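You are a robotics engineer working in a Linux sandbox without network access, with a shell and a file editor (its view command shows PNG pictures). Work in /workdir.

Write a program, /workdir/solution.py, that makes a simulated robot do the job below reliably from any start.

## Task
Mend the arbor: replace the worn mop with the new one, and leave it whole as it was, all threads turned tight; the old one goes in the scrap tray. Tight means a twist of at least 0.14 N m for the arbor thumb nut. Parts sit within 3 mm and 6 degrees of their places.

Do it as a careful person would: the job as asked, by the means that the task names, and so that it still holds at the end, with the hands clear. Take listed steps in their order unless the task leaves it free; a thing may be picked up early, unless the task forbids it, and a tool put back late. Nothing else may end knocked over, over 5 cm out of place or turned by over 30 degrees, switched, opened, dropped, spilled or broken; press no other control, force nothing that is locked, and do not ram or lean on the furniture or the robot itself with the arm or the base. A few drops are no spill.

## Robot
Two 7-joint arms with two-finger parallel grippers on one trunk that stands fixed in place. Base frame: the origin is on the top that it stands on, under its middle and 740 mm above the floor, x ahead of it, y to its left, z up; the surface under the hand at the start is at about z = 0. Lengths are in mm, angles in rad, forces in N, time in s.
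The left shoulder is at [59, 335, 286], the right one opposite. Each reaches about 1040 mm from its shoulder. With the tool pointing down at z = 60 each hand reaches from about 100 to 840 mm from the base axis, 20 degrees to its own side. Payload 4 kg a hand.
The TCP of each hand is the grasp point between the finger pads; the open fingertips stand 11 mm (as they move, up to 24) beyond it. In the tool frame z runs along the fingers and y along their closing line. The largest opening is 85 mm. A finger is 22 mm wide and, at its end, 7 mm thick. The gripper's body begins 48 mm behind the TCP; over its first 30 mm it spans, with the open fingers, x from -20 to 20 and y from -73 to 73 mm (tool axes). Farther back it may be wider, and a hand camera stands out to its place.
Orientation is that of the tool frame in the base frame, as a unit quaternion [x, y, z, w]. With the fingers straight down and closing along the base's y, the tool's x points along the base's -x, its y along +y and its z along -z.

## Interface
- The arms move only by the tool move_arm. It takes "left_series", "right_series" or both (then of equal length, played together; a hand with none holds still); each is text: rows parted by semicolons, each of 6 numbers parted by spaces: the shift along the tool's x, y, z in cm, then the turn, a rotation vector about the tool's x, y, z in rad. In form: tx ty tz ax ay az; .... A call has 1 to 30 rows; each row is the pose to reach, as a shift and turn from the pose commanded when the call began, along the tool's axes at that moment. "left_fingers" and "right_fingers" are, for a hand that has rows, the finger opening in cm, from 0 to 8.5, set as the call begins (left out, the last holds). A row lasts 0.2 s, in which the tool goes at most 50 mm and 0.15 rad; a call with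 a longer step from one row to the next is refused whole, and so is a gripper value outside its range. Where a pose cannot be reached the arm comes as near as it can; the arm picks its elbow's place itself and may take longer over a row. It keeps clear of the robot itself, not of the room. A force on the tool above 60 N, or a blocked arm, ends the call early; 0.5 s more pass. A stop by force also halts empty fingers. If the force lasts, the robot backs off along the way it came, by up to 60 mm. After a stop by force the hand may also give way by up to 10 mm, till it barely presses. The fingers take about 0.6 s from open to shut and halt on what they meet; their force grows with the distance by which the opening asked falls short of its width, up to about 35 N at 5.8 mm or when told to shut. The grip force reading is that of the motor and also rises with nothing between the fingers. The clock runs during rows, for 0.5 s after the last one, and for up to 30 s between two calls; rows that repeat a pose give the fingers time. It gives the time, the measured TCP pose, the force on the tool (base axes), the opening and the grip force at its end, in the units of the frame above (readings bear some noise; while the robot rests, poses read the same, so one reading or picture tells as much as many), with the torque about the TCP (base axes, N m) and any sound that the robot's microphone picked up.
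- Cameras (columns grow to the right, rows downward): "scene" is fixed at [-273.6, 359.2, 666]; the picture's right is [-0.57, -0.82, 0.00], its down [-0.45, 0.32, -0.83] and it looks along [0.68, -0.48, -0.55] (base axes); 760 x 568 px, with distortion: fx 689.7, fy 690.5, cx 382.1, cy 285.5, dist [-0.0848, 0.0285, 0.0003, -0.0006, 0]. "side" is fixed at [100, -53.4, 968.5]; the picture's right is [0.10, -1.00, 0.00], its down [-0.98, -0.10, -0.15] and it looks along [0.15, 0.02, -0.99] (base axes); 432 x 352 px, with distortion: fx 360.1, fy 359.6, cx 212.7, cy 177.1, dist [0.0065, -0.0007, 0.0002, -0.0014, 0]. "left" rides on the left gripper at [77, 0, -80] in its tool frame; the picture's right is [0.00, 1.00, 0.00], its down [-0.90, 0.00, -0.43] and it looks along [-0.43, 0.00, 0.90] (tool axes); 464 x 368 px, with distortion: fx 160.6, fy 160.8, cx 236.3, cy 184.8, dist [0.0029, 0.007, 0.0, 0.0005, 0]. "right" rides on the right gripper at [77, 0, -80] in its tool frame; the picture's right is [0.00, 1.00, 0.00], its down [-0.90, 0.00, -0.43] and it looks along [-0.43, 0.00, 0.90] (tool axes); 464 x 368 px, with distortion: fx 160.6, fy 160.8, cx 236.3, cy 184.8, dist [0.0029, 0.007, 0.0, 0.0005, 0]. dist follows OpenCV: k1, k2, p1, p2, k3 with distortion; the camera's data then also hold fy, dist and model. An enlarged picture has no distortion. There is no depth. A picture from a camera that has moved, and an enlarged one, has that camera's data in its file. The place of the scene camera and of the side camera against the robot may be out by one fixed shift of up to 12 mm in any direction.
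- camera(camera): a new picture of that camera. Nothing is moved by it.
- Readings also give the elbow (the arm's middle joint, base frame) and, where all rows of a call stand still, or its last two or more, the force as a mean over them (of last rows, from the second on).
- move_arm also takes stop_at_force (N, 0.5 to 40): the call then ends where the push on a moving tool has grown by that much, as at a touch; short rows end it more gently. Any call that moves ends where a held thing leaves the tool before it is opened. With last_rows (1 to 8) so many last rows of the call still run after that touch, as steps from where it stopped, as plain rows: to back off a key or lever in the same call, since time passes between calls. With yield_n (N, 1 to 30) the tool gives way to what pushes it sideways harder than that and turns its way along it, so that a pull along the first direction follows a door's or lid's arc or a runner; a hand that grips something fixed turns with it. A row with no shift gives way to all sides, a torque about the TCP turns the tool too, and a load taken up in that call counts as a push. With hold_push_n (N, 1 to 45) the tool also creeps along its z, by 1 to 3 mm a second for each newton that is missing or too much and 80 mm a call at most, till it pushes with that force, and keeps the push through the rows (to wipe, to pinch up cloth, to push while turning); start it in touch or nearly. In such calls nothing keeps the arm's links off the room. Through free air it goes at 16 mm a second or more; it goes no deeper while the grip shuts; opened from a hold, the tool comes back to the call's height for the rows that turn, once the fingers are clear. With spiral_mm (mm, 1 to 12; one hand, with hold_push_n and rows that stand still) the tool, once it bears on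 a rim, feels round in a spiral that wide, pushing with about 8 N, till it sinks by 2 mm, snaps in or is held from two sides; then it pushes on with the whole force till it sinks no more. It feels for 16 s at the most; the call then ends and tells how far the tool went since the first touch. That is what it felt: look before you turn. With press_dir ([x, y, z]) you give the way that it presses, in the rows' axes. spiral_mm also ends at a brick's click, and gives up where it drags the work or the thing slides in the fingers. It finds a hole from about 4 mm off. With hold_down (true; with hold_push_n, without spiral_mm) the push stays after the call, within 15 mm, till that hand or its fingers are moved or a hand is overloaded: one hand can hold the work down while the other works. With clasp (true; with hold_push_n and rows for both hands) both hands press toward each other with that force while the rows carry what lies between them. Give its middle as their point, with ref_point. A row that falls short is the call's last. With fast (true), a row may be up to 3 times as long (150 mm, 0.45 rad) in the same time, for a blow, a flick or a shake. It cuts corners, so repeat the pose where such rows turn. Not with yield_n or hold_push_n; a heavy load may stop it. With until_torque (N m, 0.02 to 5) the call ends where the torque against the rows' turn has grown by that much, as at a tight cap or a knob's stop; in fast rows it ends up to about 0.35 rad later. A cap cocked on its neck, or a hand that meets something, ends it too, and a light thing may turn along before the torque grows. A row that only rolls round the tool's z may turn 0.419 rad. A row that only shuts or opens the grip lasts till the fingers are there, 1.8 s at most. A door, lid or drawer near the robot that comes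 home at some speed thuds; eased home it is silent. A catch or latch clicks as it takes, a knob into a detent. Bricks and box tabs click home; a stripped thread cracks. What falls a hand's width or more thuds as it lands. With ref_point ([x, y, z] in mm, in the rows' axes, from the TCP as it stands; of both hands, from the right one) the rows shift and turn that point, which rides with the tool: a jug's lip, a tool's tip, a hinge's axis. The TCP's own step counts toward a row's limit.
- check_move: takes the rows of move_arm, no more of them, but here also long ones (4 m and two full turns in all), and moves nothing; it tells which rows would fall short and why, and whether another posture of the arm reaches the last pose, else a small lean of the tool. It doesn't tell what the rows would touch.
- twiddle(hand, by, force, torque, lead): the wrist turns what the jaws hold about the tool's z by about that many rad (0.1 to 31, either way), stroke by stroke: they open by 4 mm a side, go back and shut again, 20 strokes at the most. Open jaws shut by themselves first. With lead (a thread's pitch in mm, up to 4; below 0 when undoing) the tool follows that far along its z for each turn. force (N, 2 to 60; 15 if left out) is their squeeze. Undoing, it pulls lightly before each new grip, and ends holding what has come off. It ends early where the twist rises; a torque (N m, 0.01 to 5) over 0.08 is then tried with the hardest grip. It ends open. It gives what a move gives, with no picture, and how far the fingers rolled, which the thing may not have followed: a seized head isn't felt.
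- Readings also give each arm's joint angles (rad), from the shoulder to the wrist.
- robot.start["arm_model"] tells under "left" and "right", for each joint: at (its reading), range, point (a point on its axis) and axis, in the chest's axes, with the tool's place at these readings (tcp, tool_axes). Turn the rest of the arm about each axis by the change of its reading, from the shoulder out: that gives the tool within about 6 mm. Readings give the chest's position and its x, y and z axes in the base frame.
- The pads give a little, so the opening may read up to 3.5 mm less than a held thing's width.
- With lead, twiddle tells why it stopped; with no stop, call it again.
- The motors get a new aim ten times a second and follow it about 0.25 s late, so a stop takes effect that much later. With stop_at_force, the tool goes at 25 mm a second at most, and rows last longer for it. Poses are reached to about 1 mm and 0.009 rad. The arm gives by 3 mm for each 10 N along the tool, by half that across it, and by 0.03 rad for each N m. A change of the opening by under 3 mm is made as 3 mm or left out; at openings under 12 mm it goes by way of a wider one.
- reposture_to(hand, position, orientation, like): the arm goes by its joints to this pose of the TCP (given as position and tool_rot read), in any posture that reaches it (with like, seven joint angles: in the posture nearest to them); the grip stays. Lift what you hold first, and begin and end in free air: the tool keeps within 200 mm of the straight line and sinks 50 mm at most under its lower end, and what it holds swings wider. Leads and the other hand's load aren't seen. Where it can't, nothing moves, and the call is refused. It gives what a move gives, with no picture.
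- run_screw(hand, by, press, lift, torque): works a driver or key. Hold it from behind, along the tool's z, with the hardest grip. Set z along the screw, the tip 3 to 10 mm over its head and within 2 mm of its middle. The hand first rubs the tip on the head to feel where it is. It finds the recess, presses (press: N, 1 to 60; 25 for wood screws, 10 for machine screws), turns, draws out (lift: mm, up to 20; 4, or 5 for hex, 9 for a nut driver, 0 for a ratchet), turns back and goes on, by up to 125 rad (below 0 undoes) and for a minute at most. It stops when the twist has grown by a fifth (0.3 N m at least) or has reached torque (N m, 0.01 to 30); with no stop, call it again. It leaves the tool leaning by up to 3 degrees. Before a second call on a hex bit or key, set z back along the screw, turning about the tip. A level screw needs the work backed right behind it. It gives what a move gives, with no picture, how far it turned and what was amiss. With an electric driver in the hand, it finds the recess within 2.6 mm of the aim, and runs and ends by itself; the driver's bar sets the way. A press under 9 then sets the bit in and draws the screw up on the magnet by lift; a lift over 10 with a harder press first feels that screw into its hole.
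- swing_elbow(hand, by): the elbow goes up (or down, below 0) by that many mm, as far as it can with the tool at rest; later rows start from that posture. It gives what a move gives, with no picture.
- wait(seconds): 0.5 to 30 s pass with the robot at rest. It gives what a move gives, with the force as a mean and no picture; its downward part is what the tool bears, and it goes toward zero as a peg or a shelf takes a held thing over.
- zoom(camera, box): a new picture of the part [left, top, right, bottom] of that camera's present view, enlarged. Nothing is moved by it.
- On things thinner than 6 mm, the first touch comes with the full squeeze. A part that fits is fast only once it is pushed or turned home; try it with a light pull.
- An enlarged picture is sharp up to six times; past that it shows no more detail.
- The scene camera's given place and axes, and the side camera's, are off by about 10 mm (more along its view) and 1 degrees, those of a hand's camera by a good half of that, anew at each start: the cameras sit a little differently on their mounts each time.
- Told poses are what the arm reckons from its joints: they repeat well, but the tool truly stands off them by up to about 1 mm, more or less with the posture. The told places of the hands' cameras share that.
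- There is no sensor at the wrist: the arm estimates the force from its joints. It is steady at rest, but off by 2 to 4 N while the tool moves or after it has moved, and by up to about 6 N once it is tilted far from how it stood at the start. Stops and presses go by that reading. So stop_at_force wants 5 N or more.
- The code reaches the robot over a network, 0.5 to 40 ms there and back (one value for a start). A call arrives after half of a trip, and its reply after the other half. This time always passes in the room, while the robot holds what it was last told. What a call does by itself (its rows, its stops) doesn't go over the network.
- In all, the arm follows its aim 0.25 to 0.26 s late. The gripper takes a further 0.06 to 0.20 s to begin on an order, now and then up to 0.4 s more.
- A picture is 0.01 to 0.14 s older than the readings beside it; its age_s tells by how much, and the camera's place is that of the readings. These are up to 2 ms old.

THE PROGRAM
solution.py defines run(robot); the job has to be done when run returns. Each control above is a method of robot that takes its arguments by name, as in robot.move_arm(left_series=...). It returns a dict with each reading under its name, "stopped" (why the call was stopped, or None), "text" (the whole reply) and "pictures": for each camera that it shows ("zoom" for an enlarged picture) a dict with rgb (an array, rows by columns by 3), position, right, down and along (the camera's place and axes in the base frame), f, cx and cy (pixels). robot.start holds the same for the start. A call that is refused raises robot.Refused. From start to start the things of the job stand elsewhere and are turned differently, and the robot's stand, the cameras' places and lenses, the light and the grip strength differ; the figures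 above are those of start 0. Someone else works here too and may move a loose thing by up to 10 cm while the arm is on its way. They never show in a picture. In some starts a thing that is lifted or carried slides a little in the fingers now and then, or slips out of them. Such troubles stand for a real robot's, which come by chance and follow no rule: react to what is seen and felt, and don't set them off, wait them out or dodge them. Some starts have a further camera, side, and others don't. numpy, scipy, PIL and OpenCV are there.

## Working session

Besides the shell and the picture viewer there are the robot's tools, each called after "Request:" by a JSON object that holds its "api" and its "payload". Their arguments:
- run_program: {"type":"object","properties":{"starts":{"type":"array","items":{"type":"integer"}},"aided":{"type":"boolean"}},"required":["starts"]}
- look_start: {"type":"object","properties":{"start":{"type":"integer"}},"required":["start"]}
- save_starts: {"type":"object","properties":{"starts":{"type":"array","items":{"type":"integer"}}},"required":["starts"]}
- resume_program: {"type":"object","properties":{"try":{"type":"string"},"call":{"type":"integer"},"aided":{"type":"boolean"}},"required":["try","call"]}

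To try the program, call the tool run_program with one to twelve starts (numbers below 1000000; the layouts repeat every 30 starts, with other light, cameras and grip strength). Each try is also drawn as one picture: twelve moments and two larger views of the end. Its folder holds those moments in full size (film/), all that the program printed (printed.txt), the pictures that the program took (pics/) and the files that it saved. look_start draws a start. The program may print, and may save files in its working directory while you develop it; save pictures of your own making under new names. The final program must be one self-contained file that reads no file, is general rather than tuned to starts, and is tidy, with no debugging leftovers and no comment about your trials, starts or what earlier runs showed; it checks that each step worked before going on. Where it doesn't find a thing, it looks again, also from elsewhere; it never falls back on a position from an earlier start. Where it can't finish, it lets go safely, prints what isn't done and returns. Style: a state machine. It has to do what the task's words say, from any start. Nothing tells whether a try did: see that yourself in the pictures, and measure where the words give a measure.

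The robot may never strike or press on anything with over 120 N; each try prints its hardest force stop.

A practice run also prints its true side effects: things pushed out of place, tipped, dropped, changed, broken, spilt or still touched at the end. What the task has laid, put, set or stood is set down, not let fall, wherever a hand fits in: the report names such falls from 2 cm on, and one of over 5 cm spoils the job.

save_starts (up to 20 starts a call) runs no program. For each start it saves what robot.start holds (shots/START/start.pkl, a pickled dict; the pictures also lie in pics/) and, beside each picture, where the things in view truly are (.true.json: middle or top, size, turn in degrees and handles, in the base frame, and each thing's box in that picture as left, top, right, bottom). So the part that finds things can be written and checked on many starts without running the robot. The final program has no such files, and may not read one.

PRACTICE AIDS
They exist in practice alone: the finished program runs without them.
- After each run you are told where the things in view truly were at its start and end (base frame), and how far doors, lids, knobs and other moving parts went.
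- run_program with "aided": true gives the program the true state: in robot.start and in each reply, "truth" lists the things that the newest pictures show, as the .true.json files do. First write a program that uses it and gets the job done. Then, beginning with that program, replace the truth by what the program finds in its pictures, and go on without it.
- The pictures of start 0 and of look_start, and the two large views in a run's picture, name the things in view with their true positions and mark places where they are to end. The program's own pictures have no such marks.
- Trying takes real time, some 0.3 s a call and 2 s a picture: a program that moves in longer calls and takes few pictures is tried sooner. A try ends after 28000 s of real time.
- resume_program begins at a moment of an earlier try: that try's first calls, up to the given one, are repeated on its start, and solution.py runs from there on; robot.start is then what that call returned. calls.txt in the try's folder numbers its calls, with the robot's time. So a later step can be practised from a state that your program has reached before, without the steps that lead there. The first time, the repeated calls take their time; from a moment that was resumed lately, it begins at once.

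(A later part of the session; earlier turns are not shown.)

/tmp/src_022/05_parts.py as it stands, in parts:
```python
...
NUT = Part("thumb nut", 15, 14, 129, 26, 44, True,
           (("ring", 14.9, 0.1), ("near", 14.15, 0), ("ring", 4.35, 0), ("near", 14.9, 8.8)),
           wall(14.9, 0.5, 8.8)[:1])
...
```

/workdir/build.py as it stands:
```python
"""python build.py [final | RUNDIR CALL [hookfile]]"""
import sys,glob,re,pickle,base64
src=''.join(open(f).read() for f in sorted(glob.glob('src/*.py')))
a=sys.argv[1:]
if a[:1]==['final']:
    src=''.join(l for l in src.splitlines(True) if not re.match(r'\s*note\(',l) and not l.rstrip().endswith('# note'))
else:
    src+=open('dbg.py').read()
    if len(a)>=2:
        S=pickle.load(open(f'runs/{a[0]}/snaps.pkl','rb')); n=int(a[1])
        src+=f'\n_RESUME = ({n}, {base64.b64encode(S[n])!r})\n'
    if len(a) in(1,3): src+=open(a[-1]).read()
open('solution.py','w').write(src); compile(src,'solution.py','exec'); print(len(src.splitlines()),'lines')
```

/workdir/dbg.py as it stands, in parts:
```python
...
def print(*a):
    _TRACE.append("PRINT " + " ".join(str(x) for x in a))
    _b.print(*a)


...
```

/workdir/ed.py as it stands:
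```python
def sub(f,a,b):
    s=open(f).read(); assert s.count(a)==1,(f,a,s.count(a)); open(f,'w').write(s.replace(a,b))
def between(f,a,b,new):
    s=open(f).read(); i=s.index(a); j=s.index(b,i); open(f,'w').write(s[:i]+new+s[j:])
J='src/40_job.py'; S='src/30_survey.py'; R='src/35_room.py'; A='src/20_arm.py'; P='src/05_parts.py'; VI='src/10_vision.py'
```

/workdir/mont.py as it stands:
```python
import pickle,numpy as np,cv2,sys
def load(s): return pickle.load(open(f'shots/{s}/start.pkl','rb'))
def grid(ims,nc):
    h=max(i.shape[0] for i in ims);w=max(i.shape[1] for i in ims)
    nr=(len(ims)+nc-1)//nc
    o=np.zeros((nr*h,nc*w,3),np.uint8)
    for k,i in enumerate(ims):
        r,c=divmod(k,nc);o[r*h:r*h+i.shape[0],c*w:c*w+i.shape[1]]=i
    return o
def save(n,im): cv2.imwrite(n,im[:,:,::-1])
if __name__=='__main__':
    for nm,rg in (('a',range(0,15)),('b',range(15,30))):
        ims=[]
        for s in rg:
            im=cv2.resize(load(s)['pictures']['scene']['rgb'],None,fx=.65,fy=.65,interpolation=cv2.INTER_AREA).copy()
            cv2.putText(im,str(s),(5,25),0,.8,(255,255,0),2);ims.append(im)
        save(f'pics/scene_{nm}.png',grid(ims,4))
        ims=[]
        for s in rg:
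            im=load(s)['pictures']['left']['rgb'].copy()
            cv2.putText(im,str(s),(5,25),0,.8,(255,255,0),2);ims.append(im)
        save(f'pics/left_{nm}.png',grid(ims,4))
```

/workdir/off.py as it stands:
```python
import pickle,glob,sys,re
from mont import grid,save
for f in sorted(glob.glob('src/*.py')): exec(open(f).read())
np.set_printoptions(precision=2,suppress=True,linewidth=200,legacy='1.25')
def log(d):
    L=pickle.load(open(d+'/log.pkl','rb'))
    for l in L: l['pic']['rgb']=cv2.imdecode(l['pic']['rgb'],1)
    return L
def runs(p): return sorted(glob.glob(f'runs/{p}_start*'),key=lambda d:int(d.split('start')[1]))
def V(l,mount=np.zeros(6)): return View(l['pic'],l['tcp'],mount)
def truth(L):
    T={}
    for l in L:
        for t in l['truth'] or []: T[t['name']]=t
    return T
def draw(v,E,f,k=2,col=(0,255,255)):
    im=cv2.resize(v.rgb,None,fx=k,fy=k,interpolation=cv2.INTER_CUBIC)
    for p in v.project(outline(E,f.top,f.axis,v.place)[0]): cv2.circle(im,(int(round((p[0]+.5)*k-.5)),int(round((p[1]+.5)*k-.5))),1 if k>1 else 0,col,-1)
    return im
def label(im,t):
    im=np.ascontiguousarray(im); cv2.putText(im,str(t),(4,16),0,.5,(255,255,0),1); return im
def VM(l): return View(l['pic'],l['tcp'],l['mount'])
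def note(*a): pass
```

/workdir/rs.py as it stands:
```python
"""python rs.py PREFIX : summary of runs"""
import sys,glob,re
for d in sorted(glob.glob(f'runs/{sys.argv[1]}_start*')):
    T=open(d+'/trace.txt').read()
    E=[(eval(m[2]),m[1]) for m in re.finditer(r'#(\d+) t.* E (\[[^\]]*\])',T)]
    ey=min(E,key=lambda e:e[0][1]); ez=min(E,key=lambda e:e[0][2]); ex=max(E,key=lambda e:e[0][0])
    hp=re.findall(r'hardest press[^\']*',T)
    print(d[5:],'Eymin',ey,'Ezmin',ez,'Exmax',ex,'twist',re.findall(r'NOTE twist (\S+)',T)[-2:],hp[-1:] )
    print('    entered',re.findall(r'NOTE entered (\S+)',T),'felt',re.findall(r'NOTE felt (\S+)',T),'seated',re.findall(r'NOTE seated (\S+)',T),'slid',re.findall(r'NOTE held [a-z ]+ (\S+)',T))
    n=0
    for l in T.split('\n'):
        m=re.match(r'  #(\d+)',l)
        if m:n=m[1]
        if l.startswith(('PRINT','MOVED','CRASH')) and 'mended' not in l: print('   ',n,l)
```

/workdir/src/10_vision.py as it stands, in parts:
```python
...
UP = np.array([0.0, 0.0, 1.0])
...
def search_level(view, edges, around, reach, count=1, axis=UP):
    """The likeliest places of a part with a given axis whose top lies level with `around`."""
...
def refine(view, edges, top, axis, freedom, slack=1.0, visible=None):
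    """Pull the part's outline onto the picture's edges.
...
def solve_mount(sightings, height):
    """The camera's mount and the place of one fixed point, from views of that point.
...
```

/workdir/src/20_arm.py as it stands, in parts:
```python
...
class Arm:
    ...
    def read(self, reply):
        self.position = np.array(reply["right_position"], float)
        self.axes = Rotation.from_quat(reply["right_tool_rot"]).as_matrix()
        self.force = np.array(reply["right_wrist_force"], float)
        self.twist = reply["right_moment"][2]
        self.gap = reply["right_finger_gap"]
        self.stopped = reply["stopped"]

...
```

```bash
cd /workdir; python rs.py 028 | grep -v "^    entered" | cut -c1-170 | grep -E "start|MOVED|CRASH" | head -60; head -70 runs/028_start15/trace.txt | cut -c1-210
```

```text
028_start10 Eymin ([318, -381, 615], '432') Ezmin ([281, 6, 410], '630') Exmax ([436, -363, 473], '429') twist [] []
    93 MOVED arbor thumb nut [366.0, -14.0, 181.0] -> [470.0, 94.0, 14.0] tilt 147
    94 MOVED arbor thumb nut [470.0, 94.0, 14.0] -> [463.0, 95.0, 7.0] tilt 180
    159 MOVED worn mop [363.0, -91.0, 184.0] -> [359.0, -96.0, 26.0] tilt 54
    480 MOVED new mop [360.0, 69.0, 184.0] -> [362.0, 71.0, 21.0] tilt 34
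    547 MOVED arbor flange [262.0, -66.0, 178.0] -> [263.0, -66.0, 4.0] tilt 0
028_start13 Eymin ([168, -528, 641], '1') Ezmin ([271, -93, 562], '240') Exmax ([302, -168, 590], '296') twist [] []
    131 MOVED arbor flange [226.0, -42.0, 179.0] -> [229.0, 63.0, 14.0] tilt 0
    158 MOVED worn mop [277.0, -110.0, 184.0] -> [278.0, -112.0, 35.0] tilt 0
    220 MOVED new mop [353.0, 116.0, 167.0] -> [353.0, 116.0, 17.0] tilt 0
    306 MOVED arbor collar [259.0, -42.0, 173.0] -> [295.0, 21.0, 14.0] tilt 149
    307 MOVED arbor collar [295.0, 21.0, 14.0] -> [298.0, 26.0, 8.0] tilt 180
028_start14 Eymin ([252, -425, 648], '1') Ezmin ([289, -51, 502], '229') Exmax ([289, -51, 502], '229') twist [] []
    113 MOVED arbor collar [180.0, -78.0, 59.0] -> [181.0, -84.0, 8.0] tilt 0
    162 MOVED worn mop [292.0, -64.0, 185.0] -> [296.0, -105.0, 35.0] tilt 180
028_start15 Eymin ([167, -418, 683], '2') Ezmin ([242, -6, 484], '296') Exmax ([263, -249, 646], '278') twist [] []
    207 MOVED arbor flange [287.0, -114.0, 101.0] -> [282.0, -106.0, 4.0] tilt 0
    235 MOVED worn mop [202.0, -72.0, 184.0] -> [239.0, -116.0, 7.0] tilt 180
    301 MOVED new mop [279.0, 108.0, 183.0] -> [279.0, 108.0, 17.0] tilt 0
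    370 MOVED arbor collar [294.0, -12.0, 8.0] -> [299.0, -72.0, 8.0] tilt 0
028_start16 Eymin ([111, -332, 704], '361') Ezmin ([87, 74, 401], '345') Exmax ([281, -303, 643], '357') twist [] []
    129 MOVED arbor collar [341.0, 108.0, 34.0] -> [335.0, 129.0, 9.0] tilt 90
    169 MOVED arbor flange [177.0, 99.0, 177.0] -> [177.0, 99.0, 32.0] tilt 0
    201 MOVED worn mop [261.0, -101.0, 49.0] -> [262.0, -101.0, 11.0] tilt 0
    257 MOVED new mop [249.0, 188.0, 183.0] -> [249.0, 188.0, 17.0] tilt 0
    389 MOVED arbor thumb nut [324.0, 24.0, 165.0] -> [324.0, 24.0, 7.0] tilt 0
028_start19 Eymin ([224, -352, 673], '644') Ezmin ([206, 63, 325], '214') Exmax ([311, -307, 623], '679') twist [] []
    119 MOVED arbor thumb nut [185.0, 55.0, 127.0] -> [185.0, 55.0, 7.0] tilt 0
    149 MOVED arbor collar [240.0, 4.0, 180.0] -> [42.0, -63.0, 16.0] tilt 41
    150 MOVED arbor collar [42.0, -63.0, 16.0] -> [-2.0, -62.0, 9.0] tilt 90
028_start20 Eymin ([173, -420, 681], '1') Ezmin ([326, -48, 450], '216') Exmax ([326, -50, 454], '215') twist [] []
    91 MOVED arbor thumb nut [242.0, 0.0, 155.0] -> [242.0, 0.0, 143.0] tilt 0
    112 MOVED arbor thumb nut [263.0, 114.0, 158.0] -> [263.0, 114.0, 7.0] tilt 0
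    142 MOVED arbor collar [214.0, -80.0, 179.0] -> [214.0, -80.0, 12.0] tilt 0
    143 MOVED arbor collar [214.0, -80.0, 12.0] -> [214.0, -81.0, 8.0] tilt 0
    221 MOVED new mop [230.0, 133.0, 185.0] -> [219.0, 133.0, 7.0] tilt 0
    233 MOVED new mop [219.0, 133.0, 7.0] -> [142.0, 142.0, 7.0] tilt 0
    317 MOVED arbor flange [351.0, -28.0, 178.0] -> [398.0, 11.0, 5.0] tilt 177
028_start7 Eymin ([179, -347, 689], '1') Ezmin ([174, 54, 415], '485') Exmax ([284, -44, 499], '273') twist [] []
    94 MOVED arbor thumb nut [313.0, -48.0, 161.0] -> [313.0, -48.0, 7.0] tilt 0
    162 MOVED worn mop [267.0, -87.0, 185.0] -> [267.0, -84.0, 20.0] tilt 32
    278 MOVED new mop [244.0, 38.0, 184.0] -> [304.0, 61.0, 7.0] tilt 180
    278 MOVED arbor collar [300.0, 97.0, 8.0] -> [308.0, 123.0, 8.0] tilt 0
    331 MOVED arbor flange [336.0, 31.0, 56.0] -> [332.0, 31.0, 4.0] tilt 0
    425 MOVED arbor collar [308.0, 124.0, 37.0] -> [308.0, 123.0, 8.0] tilt 0
    440 MOVED arbor collar [308.0, 123.0, 8.0] -> [333.0, 29.0, 8.0] tilt 0
STATE START thumb nut after 0
  #1 t6.5 start  [407.5, -214.1, 381.5] yaw -0.0 lean 0.1 F [-0.1, 0.0, -0.1] Mz 0.0 gap 85.2 0.1 j7 2.461 E [167, -417, 683] j3 -1.314   
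  #2 t8.6 start reposture_to [407.6, -214.2, 381.4] yaw -0.0 lean 0.1 F [-0.1, 0.1, -0.1] Mz 0.0 gap 85.2 0.0 j7 2.461 E [167, -418, 683] j3 -1.314   
  #3 t9.3 move  [407.5, -214.2, 381.5] yaw -0.0 lean 0.1 F [-0.1, 0.0, 0.0] Mz 0.0 gap 85.2 0.1 j7 2.461 E [167, -417, 683] j3 -1.314   
  #4 t11.2 move  [299.3, -29.4, 320.2] yaw 0.1 lean 0.0 F [-0.6, 0.7, 0.5] Mz -0.03 gap 85.2 0.0 j7 1.864 E [216, -329, 677] j3 -1.183   
  #5 t14.8 start reposture_to [300.4, 30.1, 299.3] yaw 0.2 lean 0.1 F [0.9, 1.5, -0.9] Mz 0.01 gap 85.2 0.1 j7 2.152 E [140, -229, 686] j3 -0.052   
  #6 t15.8 move  [300.4, 29.9, 299.3] yaw 0.2 lean 0.1 F [0.8, 1.6, -0.8] Mz 0.01 gap 85.2 0.1 j7 2.152 E [140, -229, 686] j3 -0.054   
STATE FIND_ARBOR thumb nut after 6
  #7 t16.7 move {'right_fingers': 8.5} [300.4, 30.1, 300.5] yaw 0.2 lean 0.1 F [1.0, 1.6, -0.6] Mz 0.14 gap 85.2 0.1 j7 2.152 E [140, -229, 686] j3 -0.054   
  #8 picture 0 [0, 0, 260, 210]
  #9 picture 1 [204, 0, 464, 210]
  #10 t18.9 move  [161.2, -39.6, 229.8] yaw 45.8 lean 0.1 F [-1.1, 0.1, 1.7] Mz -0.08 gap 85.2 0.1 j7 2.672 E [89, -297, 704] j3 -0.279   
  #11 t19.8 move  [161.5, -39.4, 229.7] yaw 45.6 lean 0.2 F [-1.1, 0.2, 1.7] Mz -0.07 gap 85.2 0.0 j7 2.672 E [89, -297, 704] j3 -0.279   
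  #12 picture 2 [169, 130, 302, 235]
    NOTE arbor [161.53 -40.02  30.  ] ([164.81 -47.22 143.  ] [0. 0. 1.] 0.78) ([163.42 -48.46 147.11] [-0. -0.  1.] 0.84)
STATE CALIBRATE thumb nut after 12
  #13 t20.9 move  [164.0, -47.7, 245.2] yaw 44.7 lean 0.4 F [0.1, 0.9, 0.7] Mz 0.0 gap 85.2 0.1 j7 2.676 E [80, -311, 706] j3 -0.274   
  #14 picture 3 [198, 147, 275, 209]
  #15 t22.1 move  [212.5, -98.3, 215.2] yaw 44.8 lean 0.1 F [-0.2, -0.6, -0.7] Mz -0.18 gap 85.2 0.0 j7 2.93 E [79, -318, 706] j3 -0.176   
  #16 t23.1 move  [212.3, -98.0, 215.2] yaw 44.8 lean 0.1 F [-0.1, -0.6, -0.8] Mz -0.18 gap 85.2 0.0 j7 2.927 E [79, -317, 706] j3 -0.178   
  #17 picture 4 [261, 157, 346, 224]
  #18 t24.5 move  [206.5, -5.5, 214.7] yaw 44.8 lean 0.1 F [-1.4, -1.2, 1.9] Mz 0.04 gap 85.2 0.1 j7 2.724 E [118, -253, 696] j3 -0.195   
  #19 t25.4 move  [206.5, -5.8, 214.9] yaw 44.8 lean 0.1 F [-1.3, -1.3, 1.8] Mz 0.04 gap 85.2 0.0 j7 2.724 E [118, -254, 696] j3 -0.195   
  #20 picture 5 [188, 91, 285, 168]
  #21 t26.9 move  [116.3, 2.0, 214.5] yaw 44.7 lean 0.0 F [-1.9, -0.2, -0.7] Mz 0.0 gap 85.2 0.0 j7 2.447 E [98, -259, 699] j3 -0.293   
  #22 t27.8 move  [116.0, 1.9, 214.5] yaw 44.8 lean 0.1 F [-2.0, 0.2, -0.6] Mz 0.04 gap 85.2 0.0 j7 2.445 E [98, -258, 699] j3 -0.293   
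  #23 picture 6 [128, 156, 212, 223]
  #24 t29.1 move  [165.7, -47.2, 200.2] yaw 44.8 lean 0.0 F [-1.2, 1.4, 0.6] Mz -0.12 gap 85.2 0.0 j7 2.663 E [96, -286, 703] j3 -0.244   
  #25 t30.0 move  [165.4, -46.9, 200.1] yaw 44.8 lean 0.1 F [-1.2, 1.4, 0.6] Mz -0.12 gap 85.2 0.0 j7 2.66 E [96, -285, 703] j3 -0.244   
  #26 picture 7 [194, 162, 279, 230]
  #27 t33.3 move  [165.7, -46.9, 199.9] yaw -52.7 lean 0.2 F [-1.7, 1.1, 1.4] Mz -0.06 gap 85.2 0.1 j7 0.988 E [89, -282, 703] j3 -0.103   
  #28 t36.2 move  [165.9, -46.7, 199.7] yaw -135.1 lean 0.3 F [-3.8, -0.6, -0.8] Mz 0.17 gap 85.2 0.0 j7 -0.408 E [80, -280, 703] j3 0.087   
  #29 t37.1 move  [165.9, -46.7, 199.7] yaw -135.0 lean 0.3 F [-3.8, -0.5, -0.8] Mz 0.16 gap 85.2 0.0 j7 -0.408 E [80, -280, 703] j3 0.087   
  #30 picture 8 [194, 163, 279, 231]
PRINT thumb nut: its views do not agree
STATE FIND_ARBOR thumb nut after 30
  #31 t41.6 move {'right_fingers': 8.5} [300.0, 30.2, 300.3] yaw -0.1 lean 0.2 F [-1.0, 1.2, 0.9] Mz 0.05 gap 85.2 0.1 j7 2.114 E [147, -234, 686] j3 -0.145   
  #32 t42.5 move {'right_fingers': 8.5} [299.8, 30.1, 300.5] yaw -0.2 lean 0.1 F [-1.0, 1.1, 1.0] Mz 0.05 gap 85.2 0.0 j7 2.112 E [147, -234, 686] j3 -0.143   
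  #33 picture 9 [0, 0, 260, 210]
  #34 picture 10 [204, 0, 464, 210]
  #35 t44.7 move  [163.1, -40.8, 230.4] yaw 45.4 lean 0.1 F [1.0, 0.2, 0.8] Mz -0.19 gap 85.2 0.1 j7 2.655 E [92, -299, 704] j3 -0.367   
  #36 t45.6 move  [163.4, -40.7, 230.3] yaw 45.3 lean 0.0 F [1.0, 0.2, 0.9] Mz -0.19 gap 85.2 0.0 j7 2.655 E [93, -299, 704] j3 -0.367   
  #37 picture 11 [171, 131, 303, 235]
    NOTE arbor [163.38 -39.99  30.  ] ([164.69 -47.17 143.  ] [0. 0. 1.] 0.78) ([163.21 -48.45 147.47] [ 0. -0.  1.] 0.84)
STATE CALIBRATE thumb nut after 37
  #38 t46.7 move  [164.7, -47.1, 244.9] yaw 44.8 lean 0.1 F [-0.4, -0.3, 0.0] Mz -0.27 gap 85.2 0.0 j7 2.676 E [83, -311, 706] j3 -0.361   
  #39 picture 12 [198, 147, 275, 208]
  #40 t47.9 move  [212.2, -98.5, 215.2] yaw 44.8 lean 0.1 F [-1.0, -0.4, 0.5] Mz -0.14 gap 85.2 0.0 j7 2.918 E [80, -319, 706] j3 -0.267   
  #41 t48.9 move  [212.2, -98.3, 214.9] yaw 44.9 lean 0.1 F [-0.9, -0.4, 0.3] Mz -0.2 gap 85.2 0.0 j7 2.916 E [81, -319, 706] j3 -0.269   
  #42 picture 13 [262, 157, 346, 225]
  #43 t50.3 move  [206.2, -6.3, 214.7] yaw 44.9 lean 0.0 F [-1.1, -0.5, 0.7] Mz 0.07 gap 85.2 0.0 j7 2.704 E [122, -256, 695] j3 -0.257   
  #44 t51.3 move  [207.4, -6.5, 214.9] yaw 44.8 lean 0.1 F [-0.3, -0.2, 0.8] Mz 0.01 gap 85.2 0.0 j7 2.707 E [122, -256, 695] j3 -0.257   
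  #45 picture 14 [190, 91, 286, 168]
  #46 t52.7 move  [115.1, 1.2, 215.0] yaw 44.9 lean 0.1 F [2.3, -1.5, 0.2] Mz -0.18 gap 85.2 0.1 j7 2.428 E [102, -260, 699] j3 -0.354   
  #47 t53.6 move  [115.6, 1.3, 215.0] yaw 44.9 lean 0.1 F [2.3, -1.6, 0.1] Mz -0.18 gap 85.2 0.0 j7 2.431 E [102, -260, 699] j3 -0.354   
  #48 picture 15 [128, 156, 212, 222]
  #49 t54.9 move  [165.4, -47.9, 199.7] yaw 44.9 lean 0.3 F [-1.7, -0.6, 0.9] Mz -0.01 gap 85.2 0.0 j7 2.655 E [100, -286, 702] j3 -0.305   
  #50 t55.8 move  [165.2, -47.4, 199.9] yaw 44.9 lean 0.3 F [-1.7, -0.1, 1.0] Mz -0.06 gap 85.2 0.1 j7 2.651 E [100, -285, 702] j3 -0.305   
  #51 picture 16 [195, 163, 279, 230]
  #52 t59.1 move  [165.1, -46.7, 199.8] yaw -52.5 lean 0.3 F [-0.9, -0.2, 2.1] Mz -0.05 gap 85.2 0.0 j7 0.981 E [92, -282, 703] j3 -0.152   
  #53 t62.0 move  [165.7, -46.7, 199.8] yaw -135.2 lean 0.3 F [-1.7, 1.2, 1.9] Mz -0.21 gap 85.2 0.1 j7 -0.415 E [83, -279, 703] j3 0.047   
  #54 t63.0 move  [165.8, -46.7, 199.7] yaw -135.1 lean 0.3 F [-1.8, 1.1, 1.9] Mz -0.21 gap 85.2 0.1 j7 -0.414 E [83, -279, 703] j3 0.047   
  #55 picture 17 [195, 164, 279, 231]
PRINT thumb nut: its views do not agree
STATE FIND_ARBOR thumb nut after 55
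  #56 t67.4 move {'right_fingers': 8.5} [299.6, 29.7, 300.3] yaw 0.1 lean 0.1 F [-2.4, 0.7, 0.0] Mz -0.21 gap 85.2 0.0 j7 2.108 E [150, -236, 686] j3 -0.182   
  #57 t68.4 move {'right_fingers': 8.5} [299.6, 29.7, 300.1] yaw -0.0 lean 0.1 F [-2.5, 0.6, 0.0] Mz -0.21 gap 85.2 0.0 j7 2.107 E [150, -236, 686] j3 -0.182   
  #58 picture 18 [0, 0, 260, 210]
  #59 picture 19 [204, 0, 464, 210]
  #60 t70.5 move  [161.4, -40.4, 230.1] yaw 46.2 lean 0.1 F [-1.4, 0.2, 0.2] Mz -0.05 gap 85.2 0.0 j7 2.656 E [94, -300, 704] j3 -0.407   
```

```bash
cd /workdir; cat > t19.py <<'EOF'
from off import *
# replay every calibration in the logs
tot=0
for d in sum((runs(p) for p in sys.argv[1:]),[]):
    L=log(d); T=truth(L[:12]); 
    ks=[k for k,x in enumerate(L) if x['state'] and x['state'][0]=='CALIBRATE' and 'look' in x['who']]
    groups=[]
    for k in ks:
        if groups and groups[-1][-1]==k-1: groups[-1].append(k)
        else: groups.append([k])
    for g in groups:
        v=V(L[g[0]]); 
        a=re.findall(r'NOTE arbor \[[^\]]*\] \(\[([^\]]*)\]',open(d+'/trace.txt').read())[0]; top=np.array([float(x) for x in a.split()])
        mount=np.zeros(6); S=[]; sc=[]
        for k in g:
            view=V(L[k],mount)
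            fit=search_level(view,NUT.edges,top,16)[0]
            for slack in (1.5,1.0): fit=refine(view,NUT.edges,fit.top,UP,(8,8,15,0),slack)
            sc.append(fit.score)
            S.append((view,view.axes@(fit.top-view.place)))
            mount,top,m=solve_mount(S,top[2])
        print(d[5:],len(g),'score',np.array(sc),'miss',m,'mount',mount[:3].round(1),np.degrees(mount[3:]).round(1),'err',(top[:2]-T['arbor thumb nut']['centre'][:2]).round(1) if 'arbor thumb nut' in T else '')
EOF
python t19.py 028 027 023 022
```

```text
028_start7 6 score [0.81 0.74 0.81 0.81 0.79 0.82] miss [0.14 0.19 0.52 0.22 0.12 0.07] mount [-4.1 -1.7 -8.2] [-0.2 -0.3  0.5] err [-0.3  0.2]
028_start10 6 score [0.82 0.8  0.81 0.79 0.81 0.83] miss [0.18 0.08 0.49 0.25 0.11 0.11] mount [ 2.9 -5.9 -3.4] [-0.  -0.1  0.2] err [-0.3 -0.2]
028_start13 6 score [0.81 0.77 0.83 0.81 0.8  0.81] miss [0.18 0.23 0.44 0.27 0.15 0.17] mount [6.  3.8 2.4] [-0.2 -0.2  0.4] err [ 0.8 -0.2]
028_start14 6 score [0.82 0.78 0.77 0.78 0.79 0.82] miss [0.18 0.09 0.38 0.24 0.13 0.08] mount [0.7 2.1 0.4] [-0.4 -0.4  0.2] err [0.1 0.5]
028_start15 6 score [0.81 0.76 0.8  0.8  0.81 0.13] miss [0.11 0.17 0.38 0.15 0.11 0.52] mount [-3.9  6.   4.6] [ 0.3 -0.7  0. ] err [-14.    5.8]
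028_start15 6 score [0.79 0.75 0.81 0.81 0.8  0.11] miss [0.18 0.28 0.51 0.19 0.12 0.62] mount [-3.9  5.6  3.9] [ 0.3 -0.4  0. ] err [-14.1   5.1]
028_start15 6 score [0.8  0.75 0.79 0.81 0.81 0.14] miss [0.15 0.2  0.5  0.17 0.12 0.56] mount [-4.3  6.8  3.7] [ 0.6 -0.3  0.1] err [-14.2   5.5]
028_start15 6 score [0.8  0.74 0.8  0.8  0.8  0.82] miss [0.16 0.24 0.49 0.23 0.17 0.07] mount [-10.   -8.1   4.2] [ 0.3 -0.6  0. ] err [0.2 0. ]
028_start16 6 score [0.83 0.76 0.82 0.81 0.81 0.84] miss [0.12 0.18 0.45 0.17 0.11 0.13] mount [ 2.5 -3.3 -2.4] [-0.6  0.1  0.1] err [-0.   0.1]
028_start19 6 score [0.82 0.79 0.8  0.81 0.81 0.82] miss [0.12 0.19 0.4  0.22 0.25 0.11] mount [-10.    1.4  13.1] [-0.3  0.3 -0. ] err [-0.1 -0.8]
028_start19 6 score [0.82 0.79 0.8  0.81 0.82 0.83] miss [0.16 0.18 0.36 0.09 0.11 0.08] mount [-9.8  0.9 13.3] [-0.4  0.2 -0.1] err [-0.1 -0.8]
028_start20 6 score [0.82 0.77 0.83 0.83 0.8  0.83] miss [0.24 0.17 0.35 0.23 0.14 0.07] mount [-0.   5.9  1.8] [-0.4  0.3 -0.3] err [0.4 0.1]
027_start2 6 score [0.8  0.77 0.82 0.81 0.81 0.83] miss [0.23 0.28 0.44 0.21 0.2  0.07] mount [-1.7 -1.6 -4.1] [0.4 0.2 0.5] err [-0.7  0.1]
027_start6 6 score [0.79 0.77 0.78 0.79 0.8  0.82] miss [0.13 0.16 0.5  0.14 0.11 0.04] mount [-1.9  0.1  7. ] [-0.2  0.1 -0.2] err [-0.  -0.3]
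027_start7 6 score [0.81 0.76 0.79 0.81 0.8  0.83] miss [0.11 0.15 0.48 0.26 0.09 0.06] mount [-4.4 -1.  -8.2] [-0.  -0.3  0.6] err [-0.2  0.2]
027_start8 6 score [0.81 0.83 0.84 0.81 0.82 0.82] miss [0.03 0.09 0.5  0.09 0.1  0.15] mount [ 6.7  5.2 -9.5] [ 0.9  0.  -0.6] err [-0.7  0. ]
027_start10 6 score [0.82 0.81 0.81 0.81 0.81 0.83] miss [0.14 0.08 0.44 0.08 0.09 0.16] mount [ 3.1 -6.5 -3.4] [-0.3 -0.1  0.2] err [-0.5 -0.2]
027_start13 6 score [0.81 0.77 0.82 0.81 0.82 0.82] miss [0.2  0.23 0.48 0.23 0.14 0.16] mount [4.9 3.8 1.6] [-0.1  0.3  0.3] err [ 0.7 -0.2]
023_start5 6 score [0.83 0.76 0.83 0.83 0.82 0.84] miss [0.24 0.16 0.46 0.25 0.12 0.14] mount [  9.4   2.7 -11.2] [ 0.2  0.1 -0.1] err [ 0.1 -0.4]
023_start12 6 score [0.81 0.77 0.77 0.8  0.8  0.83] miss [0.12 0.26 0.44 0.11 0.21 0.02] mount [-5.1 -1.1  3.2] [-0.5 -0.4 -0.3] err [-0.4  0.1]
023_start18 6 score [0.83 0.82 0.82 0.78 0.81 0.83] miss [0.1  0.26 0.5  0.35 0.13 0.12] mount [ 3.8 -1.2 -7.6] [-0.1 -0.3 -0.4] err [-0.7  0.5]
023_start21 6 score [0.81 0.8  0.8  0.81 0.81 0.83] miss [0.14 0.07 0.46 0.18 0.1  0.11] mount [-1.2  6.   8. ] [-0.2 -0.4 -0.2] err [-0.4 -0.1]
023_start26 6 score [0.82 0.8  0.8  0.81 0.83 0.82] miss [0.09 0.08 0.5  0.15 0.09 0.1 ] mount [ 8.1 -2.1 -5.8] [ 0.1 -0.5  0.2] err [-0.6 -0.2]
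023_start29 6 score [0.82 0.8  0.8  0.8  0.81 0.83] miss [0.19 0.47 0.49 0.2  0.25 0.17] mount [ 8.  -0.8 -1.1] [-0.3  0.1 -0. ] err [ 0.8 -0.2]
023_start31 6 score [0.83 0.8  0.76 0.81 0.82 0.82] miss [0.09 0.16 0.43 0.11 0.11 0.07] mount [ 5.8  3.5 -0.1] [-0.1 -0.9 -0.7] err [-1.  -0.3]
023_start47 6 score [0.81 0.77 0.85 0.82 0.81 0.82] miss [0.18 0.17 0.39 0.12 0.1  0.1 ] mount [4.2 0.4 0.5] [-0.1  0.   0. ] err [-0.1  0.1]
022_start1 6 score [0.82 0.8  0.83 0.8  0.83 0.83] miss [0.11 0.29 0.56 0.42 0.15 0.15] mount [ 3.1 -0.6 -2.7] [ 0.3 -0.  -0. ] err [0.2 0.4]
022_start3 6 score [0.79 0.77 0.83 0.81 0.82 0.83] miss [0.14 0.14 0.38 0.19 0.18 0.15] mount [3.7 5.  4.9] [-0.5 -0.3  0.5] err [ 0.  -0.1]
022_start9 6 score [0.82 0.77 0.8  0.82 0.82 0.84] miss [0.13 0.33 0.46 0.16 0.07 0.05] mount [-4.   0.3 -0.8] [-0.1 -0.   0.4] err [ 1.  -0.7]
022_start11 6 score [0.82 0.8  0.8  0.8  0.81 0.84] miss [0.15 0.1  0.45 0.1  0.12 0.09] mount [-1.4 -4.8  2.3] [ 0.3 -0.2 -0.4] err [0.1 0. ]
022_start17 6 score [0.8  0.77 0.86 0.8  0.81 0.82] miss [0.14 0.29 0.46 0.23 0.1  0.07] mount [-5.3  3.1  7.1] [ 0.4  0.1 -0.3] err [0.3 0.6]
022_start24 6 score [0.79 0.76 0.82 0.8  0.79 0.82] miss [0.13 0.25 0.38 0.11 0.11 0.07] mount [-3.5 -1.3 -0.5] [-0.3 -0.2 -0.6] err [ 0.6 -0.8]
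```

```bash
cd /workdir; cat > /tmp/e.py <<'EOF'
import sys; sys.path.insert(0,'/workdir')
from ed import *
between(J,'CALIBRATION_VIEWS = (','FIRM = ','''CALIBRATION_VIEWS = (((0, 0, 90), 0), ((0, 70, 60), 0), ((60, 0, 60), 0),  # the nut in the tool frame; turn
                     ((0, -70, 60), 0), ((0, 0, 45), 0), ((0, 0, 45), -0.6), ((0, 0, 45), -math.pi))
''')
EOF
python /tmp/e.py; grep -n "NOTE colours" runs/028_start*/trace.txt | sed 's/.*NOTE colours //' | python -c "
import sys,collections,numpy as np
D=collections.defaultdict(list)
for l in sys.stdin:
    w=l.split(); D[' '.join(w[:-3])].append([float(x) for x in w[-3:]])
for k,v in D.items():
    v=np.array(v); print(k,len(v)); 
    for j,n in enumerate(('score','warm','pale')): print('   ',n,np.percentile(v[:,j],[0,2,10,50,90,98,100]).round(2))
"; python - <<'EOF'
import re,glob
for d in sorted(glob.glob('/workdir/runs/028_start*')):
    T=open(d+'/trace.txt').read().split('\n')
    print(d[-11:])
    for i,l in enumerate(T):
        if 'NOTE blot' in l:
            s=[x for x in T[i+1:i+9] if 'NOTE sight' in x or 'NOTE blot' in x][:1]
            if s and 'sight' in s[0] and '19' not in d[-3:]: print('   ',s[0].strip()[11:150])
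EOF
```

```text
thumb nut 125
    score [0.5  0.53 0.6  0.7  0.86 0.89 0.9 ]
    warm [0.4  0.41 1.05 2.12 2.27 2.33 2.43]
    pale [-0.15 -0.12 -0.06  0.    0.05  0.09  0.09]
collar 69
    score [0.53 0.55 0.66 0.77 0.9  0.92 0.93]
    warm [-0.44 -0.35 -0.27 -0.03  0.22  0.35  0.36]
    pale [-0.1  -0.07 -0.03  0.    0.06  0.09  0.31]
flange 67
    score [0.6  0.62 0.68 0.87 0.94 0.96 0.98]
    warm [-0.05 -0.04 -0.01  0.13  0.32  0.49  1.43]
    pale [-0.14 -0.13 -0.1  -0.01  0.05  0.15  0.91]
worn mop 74
    score [0.51 0.51 0.56 0.79 0.91 0.92 0.92]
    warm [0.69 1.   1.1  1.31 1.47 1.58 1.64]
    pale [-1.1  -1.04 -0.94 -0.78  0.85  0.88  0.89]
new mop 76
    score [0.5  0.5  0.64 0.8  0.89 0.9  0.91]
    warm [0.98 1.02 1.1  1.23 1.57 1.62 1.67]
    pale [0.72 0.76 0.8  0.85 0.96 0.99 1.  ]
felt wheel 7
    score [0.61 0.61 0.62 0.66 0.68 0.69 0.69]
    warm [1.11 1.14 1.24 1.47 1.64 1.77 1.8 ]
    pale [-0.01  0.    0.05  0.14  0.24  0.26  0.27]
028_start10
    thumb nut [450.94  92.51  11.  ] ([457.87  93.75   5.95] [ 0. -0. -1.] 0.90)
    thumb nut [278.71 407.61  11.  ] None
    thumb nut [310.02 395.86  11.  ] None
    thumb nut [333.51 421.31  11.  ] None
    worn mop [364.84 -99.31  11.  ] None
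    worn mop [300.25 182.53  11.  ] None
    worn mop [ 366.78 -116.91   11.  ] ([ 353.49 -121.43   13.83] [-0.92 -0.4   0.03] 0.56)
    worn mop [298.28 182.53  11.  ] None
    worn mop [307.82 180.08  11.  ] None
    worn mop [299.99 185.17  11.  ] None
    worn mop [ 360.65 -100.56   11.  ] None
    worn mop [ 366.8  -114.94   11.  ] None
    worn mop [300.  185.2  11. ] None
    worn mop [ 358.71 -100.55   11.  ] None
    worn mop [ 364.82 -116.9    11.  ] ([ 353.77 -121.9    13.69] [-0.92 -0.4   0.03] 0.57)
    worn mop [302.19 182.54  11.  ] None
    new mop [302.19 198.19  11.  ] ([304.14 196.77  21.46] [ 0. -0.  1.] 0.79)
    new mop [304.14 196.77  14.46] ([303.95 195.87  24.2 ] [-0. -0.  1.] 0.89)
    new mop [362.86  70.97  11.  ] ([365.67  74.4   21.41] [0.29 0.47 0.83] 0.65)
    new mop [361.43  70.36  21.29] ([363.33  73.99  26.83] [0.24 0.43 0.87] 0.83)
    flange [261.77 -67.51   8.  ] ([262.45 -66.25   9.41] [-0. -0.  1.] 0.98)
    flange [262.45 -66.25   5.41] ([262.52 -66.12   9.03] [0. 0. 1.] 0.93)
028_start13
    flange [231.92  63.83   8.  ] ([231.74  62.99  14.94] [-0. -0.  1.] 0.95)
    flange [343.31 109.58   8.  ] None
    flange [231.74  62.99  10.94] ([228.89  62.69  19.79] [-0.  0.  1.] 0.90)
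    worn mop [ 284.51 -124.48   11.  ] ([ 281.12 -114.84   37.22] [-0.  0.  1.] 0.88)
    worn mop [351.03 100.52  11.  ] None
    new mop [356.87 116.17  11.  ] ([356.81 117.16  22.87] [-0. -0.  1.] 0.72)
    new mop [356.81 117.16  15.87] ([353.47 116.2   24.49] [-0.  0.  1.] 0.86)
    new mop [356.88 116.16  11.  ] ([356.91 117.03  22.96] [-0. -0.  1.] 0.72)
    new mop [356.91 117.03  15.96] ([353.32 116.29  24.7 ] [-0. -0.  1.] 0.87)
    collar [299.68  28.16  12.  ] ([301.18  25.43  15.58] [-0. -0.  1.] 0.91)
    collar [334.7  349.18  12.  ] None
    collar [369.72 401.71  12.  ] None
028_start14
    collar [185.03 -78.94  12.  ] ([181.71 -84.24  19.19] [-0. -0.  1.] 0.92)
    collar [319.3  458.14  12.  ] None
    collar [225.89 462.04  12.  ] None
    collar [309.57 428.96  12.  ] None
    worn mop [ 302.21 -116.7    11.  ] None
    worn mop [ 302.21 -116.7    11.  ] None
    new mop [341.38 180.71  11.  ] ([344.18 182.45  18.63] [0.21 0.   0.98] 0.74)
    new mop [345.27 180.72  11.  ] ([349.45 182.39  13.38] [0. 0. 1.] 0.76)
    flange [375.17  51.9    8.  ] ([376.32  52.29  10.51] [-0.  0.  1.] 0.95)
    flange [376.32  52.29   6.51] ([377.14  54.03   8.85] [0. 0. 1.] 0.89)
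    thumb nut [233.73 405.71  11.  ] None
    thumb nut [182.86 -38.45  11.  ] ([180.21 -37.88  18.33] [0. 0. 1.] 0.89)
    thumb nut [263.08 395.93  11.  ] None
    thumb nut [284.61 419.41  11.  ] None
    thumb nut [184.81 -36.5   11.  ] ([180.86 -37.6   18.27] [0. 0. 1.] 0.89)
    thumb nut [233.73 405.71  11.  ] None
    thumb nut [263.08 395.93  11.  ] None
    thumb nut [284.6  421.37  11.  ] None
028_start15
    flange [ 279.75 -105.3     8.  ] ([ 281.9  -104.49   10.08] [-0.  0.  1.] 0.97)
    flange [351.35 238.81   8.  ] None
    flange [ 281.9  -104.49    6.08] ([ 281.99 -105.51    8.54] [ 0. -0.  1.] 0.87)
    worn mop [ 239.84 -116.91   11.  ] ([ 239.36 -115.71   13.85] [ 0. -0.  1.] 0.82)
    worn mop [355.26 235.22  11.  ] None
    new mop [363.11 250.89  11.  ] ([362.73 249.89  21.68] [ 0. -0.  1.] 0.80)
    new mop [362.73 249.89  14.68] ([361.44 247.84  24.16] [-0. -0.  1.] 0.89)
    new mop [278.96 108.07  11.  ] ([279.89 108.55  23.23] [-0. -0.  1.] 0.80)
    new mop [279.89 108.55  16.23] ([279.12 108.02  24.29] [-0. -0.  1.] 0.90)
    collar [296.2  -67.51  12.  ] ([299.06 -72.05  16.23] [-0. -0.  1.] 0.90)
    collar [331.21 395.49  12.  ] None
    collar [366.23 451.9   12.  ] None
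    collar [299.06 -72.05   8.23] ([298.96 -71.87  16.72] [ 0. -0.  1.] 0.80)
    collar [298.16 -71.39  12.  ] ([301.82 -75.51  16.16] [-0. -0.  1.] 0.90)
    collar [331.23 397.43  12.  ] None
    collar [368.19 453.84  12.  ] None
    collar [301.82 -75.51   8.16] ([301.11 -75.67  16.61] [ 0. -0.  1.] 0.81)
028_start16
    collar [330.93 123.35  12.  ] ([328.07 124.65  10.5 ] [-0.91 -0.41  0.02] 0.58)
    collar [282.27 493.14  12.  ] None
    collar [335.38 127.89  10.31] None
    flange [172.26 105.58   8.  ] ([176.95 100.8   27.74] [ 0.13 -0.2   0.97] 0.80)
    flange [243.87 230.9    8.  ] None
    flange [176.41 101.58  23.86] ([177.11  99.62  37.13] [-0. -0.  1.] 0.94)
    worn mop [ 261.14 -101.19   11.  ] ([ 262.74 -101.99   15.76] [-0. -0.  1.] 0.86)
    worn mop [ 262.74 -101.99    8.76] ([ 261.79 -101.23   18.28] [-0.  0.  1.] 0.90)
    new mop [255.23 245.2   11.  ] ([256.35 242.97  22.9 ] [ 0. -0.  1.] 0.82)
    new mop [256.35 242.97  15.9 ] ([255.6  241.47  24.33] [-0. -0.  1.] 0.89)
    new mop [249.37 188.44  11.  ] ([249.87 188.69  23.13] [ 0. -0.  1.] 0.80)
    new mop [249.87 188.69  16.13] ([249.08 188.    24.39] [-0. -0.  1.] 0.88)
    thumb nut [321.76  22.11  11.  ] ([322.23  24.03  22.98] [-0.35 -0.11  0.93] 0.87)
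    thumb nut [263.05 493.73  11.  ] None
028_start19
028_start20
    thumb nut [261.14 112.3   11.  ] ([262.44 111.93  22.72] [-0. -0.  1.] 0.89)
    thumb nut [280.71 456.66  11.  ] None
    thumb nut [312.01 446.87  11.  ] None
    thumb nut [333.53 472.31  11.  ] None
    collar [220.05 -72.98  12.  ] ([214.69 -80.68  17.75] [-0. -0.  1.] 0.93)
    collar [330.96 444.57  12.  ] None
    collar [367.93 506.84  12.  ] None
    collar [214.69 -80.68   9.75] ([213.98 -81.18  17.34] [0. 0. 1.] 0.90)
    new mop [366.8  204.26  11.  ] ([370.73 204.62  20.63] [ 0.32 -0.02  0.95] 0.73)
    new mop [443.1  178.82  11.  ] None
    new mop [218.1  129.92  11.  ] ([219.6  132.83  16.37] [ 0. -0.  1.] 0.80)
    new mop [443.1  182.74  11.  ] None
    new mop [ 523.08 -157.03   11.  ] None
    new mop [141.78 139.69  11.  ] ([143.28 141.28  17.03] [0. 0. 1.] 0.83)
    new mop [441.14 180.78  11.  ] None
    flange [397.05  12.13   8.  ] ([398.3   11.84   9.61] [-0. -0.  1.] 0.94)
    flange [436.83 191.16   8.  ] None
/028_start7
    thumb nut [310.2  -46.38  11.  ] ([311.65 -45.32  20.12] [-0.  0.  1.] 0.86)
    thumb nut [233.85 456.75  11.  ] None
    thumb nut [263.22 446.97  11.  ] None
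    thumb nut [282.8  472.42  11.  ] None
    worn mop [269.09 -83.58  11.  ] ([268.92 -81.08  20.94] [-0.05  0.45  0.89] 0.79)
    worn mop [268.77 -82.96  18.9 ] ([267.55 -80.47  26.45] [0.01 0.49 0.87] 0.79)
    worn mop [269.08 -81.63  11.  ] ([268.82 -81.49  19.76] [-0.05  0.42  0.91] 0.79)
    worn mop [268.63 -82.99  18.11] ([267.35 -80.46  26.84] [-0.    0.49  0.87] 0.79)
    worn mop [269.09 -83.59  11.  ] ([269.06 -81.43  20.23] [-0.05  0.42  0.91] 0.79)
    worn mop [321.95 178.75  11.  ] None
    new mop [329.78 188.53  11.  ] ([332.41 191.1   18.08] [ 0.22 -0.01  0.97] 0.64)
    new mop [443.33 -46.39  11.  ] None
    new mop [457.04  98.48  11.  ] None
    new mop [300.42  61.28  11.  ] ([303.89  62.11  16.83] [-0. -0.  1.] 0.67)
    new mop [443.33 -46.4   11.  ] None
    new mop [455.08  96.52  11.  ] None
    flange [329.45  29.99   8.  ] ([331.14  31.96  10.73] [-0.  0.  1.] 0.95)
    flange [464.73 264.74   8.  ] None
    flange [329.46  29.99   8.  ] ([330.74  31.32  11.07] [-0.  0.  1.] 0.95)
    flange [330.74  31.32   7.07] ([331.57  30.99   8.99] [-0. -0.  1.] 0.88)
    collar [305.85 119.52  12.  ] ([307.36 123.53  17.93] [-0. -0.  1.] 0.87)
    collar [284.43 448.58  12.  ] None
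    collar [317.53 503.09  12.  ] None
    collar [303.9  473.89  12.  ] None
    collar [305.83 119.51  12.  ] ([308.07 123.74  17.51] [-0. -0.  1.] 0.87)
    collar [286.36 450.51  12.  ] None
    collar [317.51 505.03  12.  ] None
    collar [307.78 479.72  12.  ] None
    collar [331.31  38.07  12.  ] ([333.22  30.23  16.15] [-0. -0.  1.] 0.90)
    collar [323.52 536.53  12.  ] None
    collar [284.58 448.91  12.  ] None
    collar [280.69  22.5   12.  ] None
```

```bash
cd /workdir; python build.py; tail -5 solution.py
```

```text
1501 lines
        _b.print(_tb.format_exc()[-600:])
    finally:
        _pickle.dump(_LOG, open("log.pkl", "wb"))
        _pickle.dump(_SNAPS, open("snaps.pkl", "wb"))
        open("trace.txt", "w").write("\n".join(_TRACE) + "\n")
```

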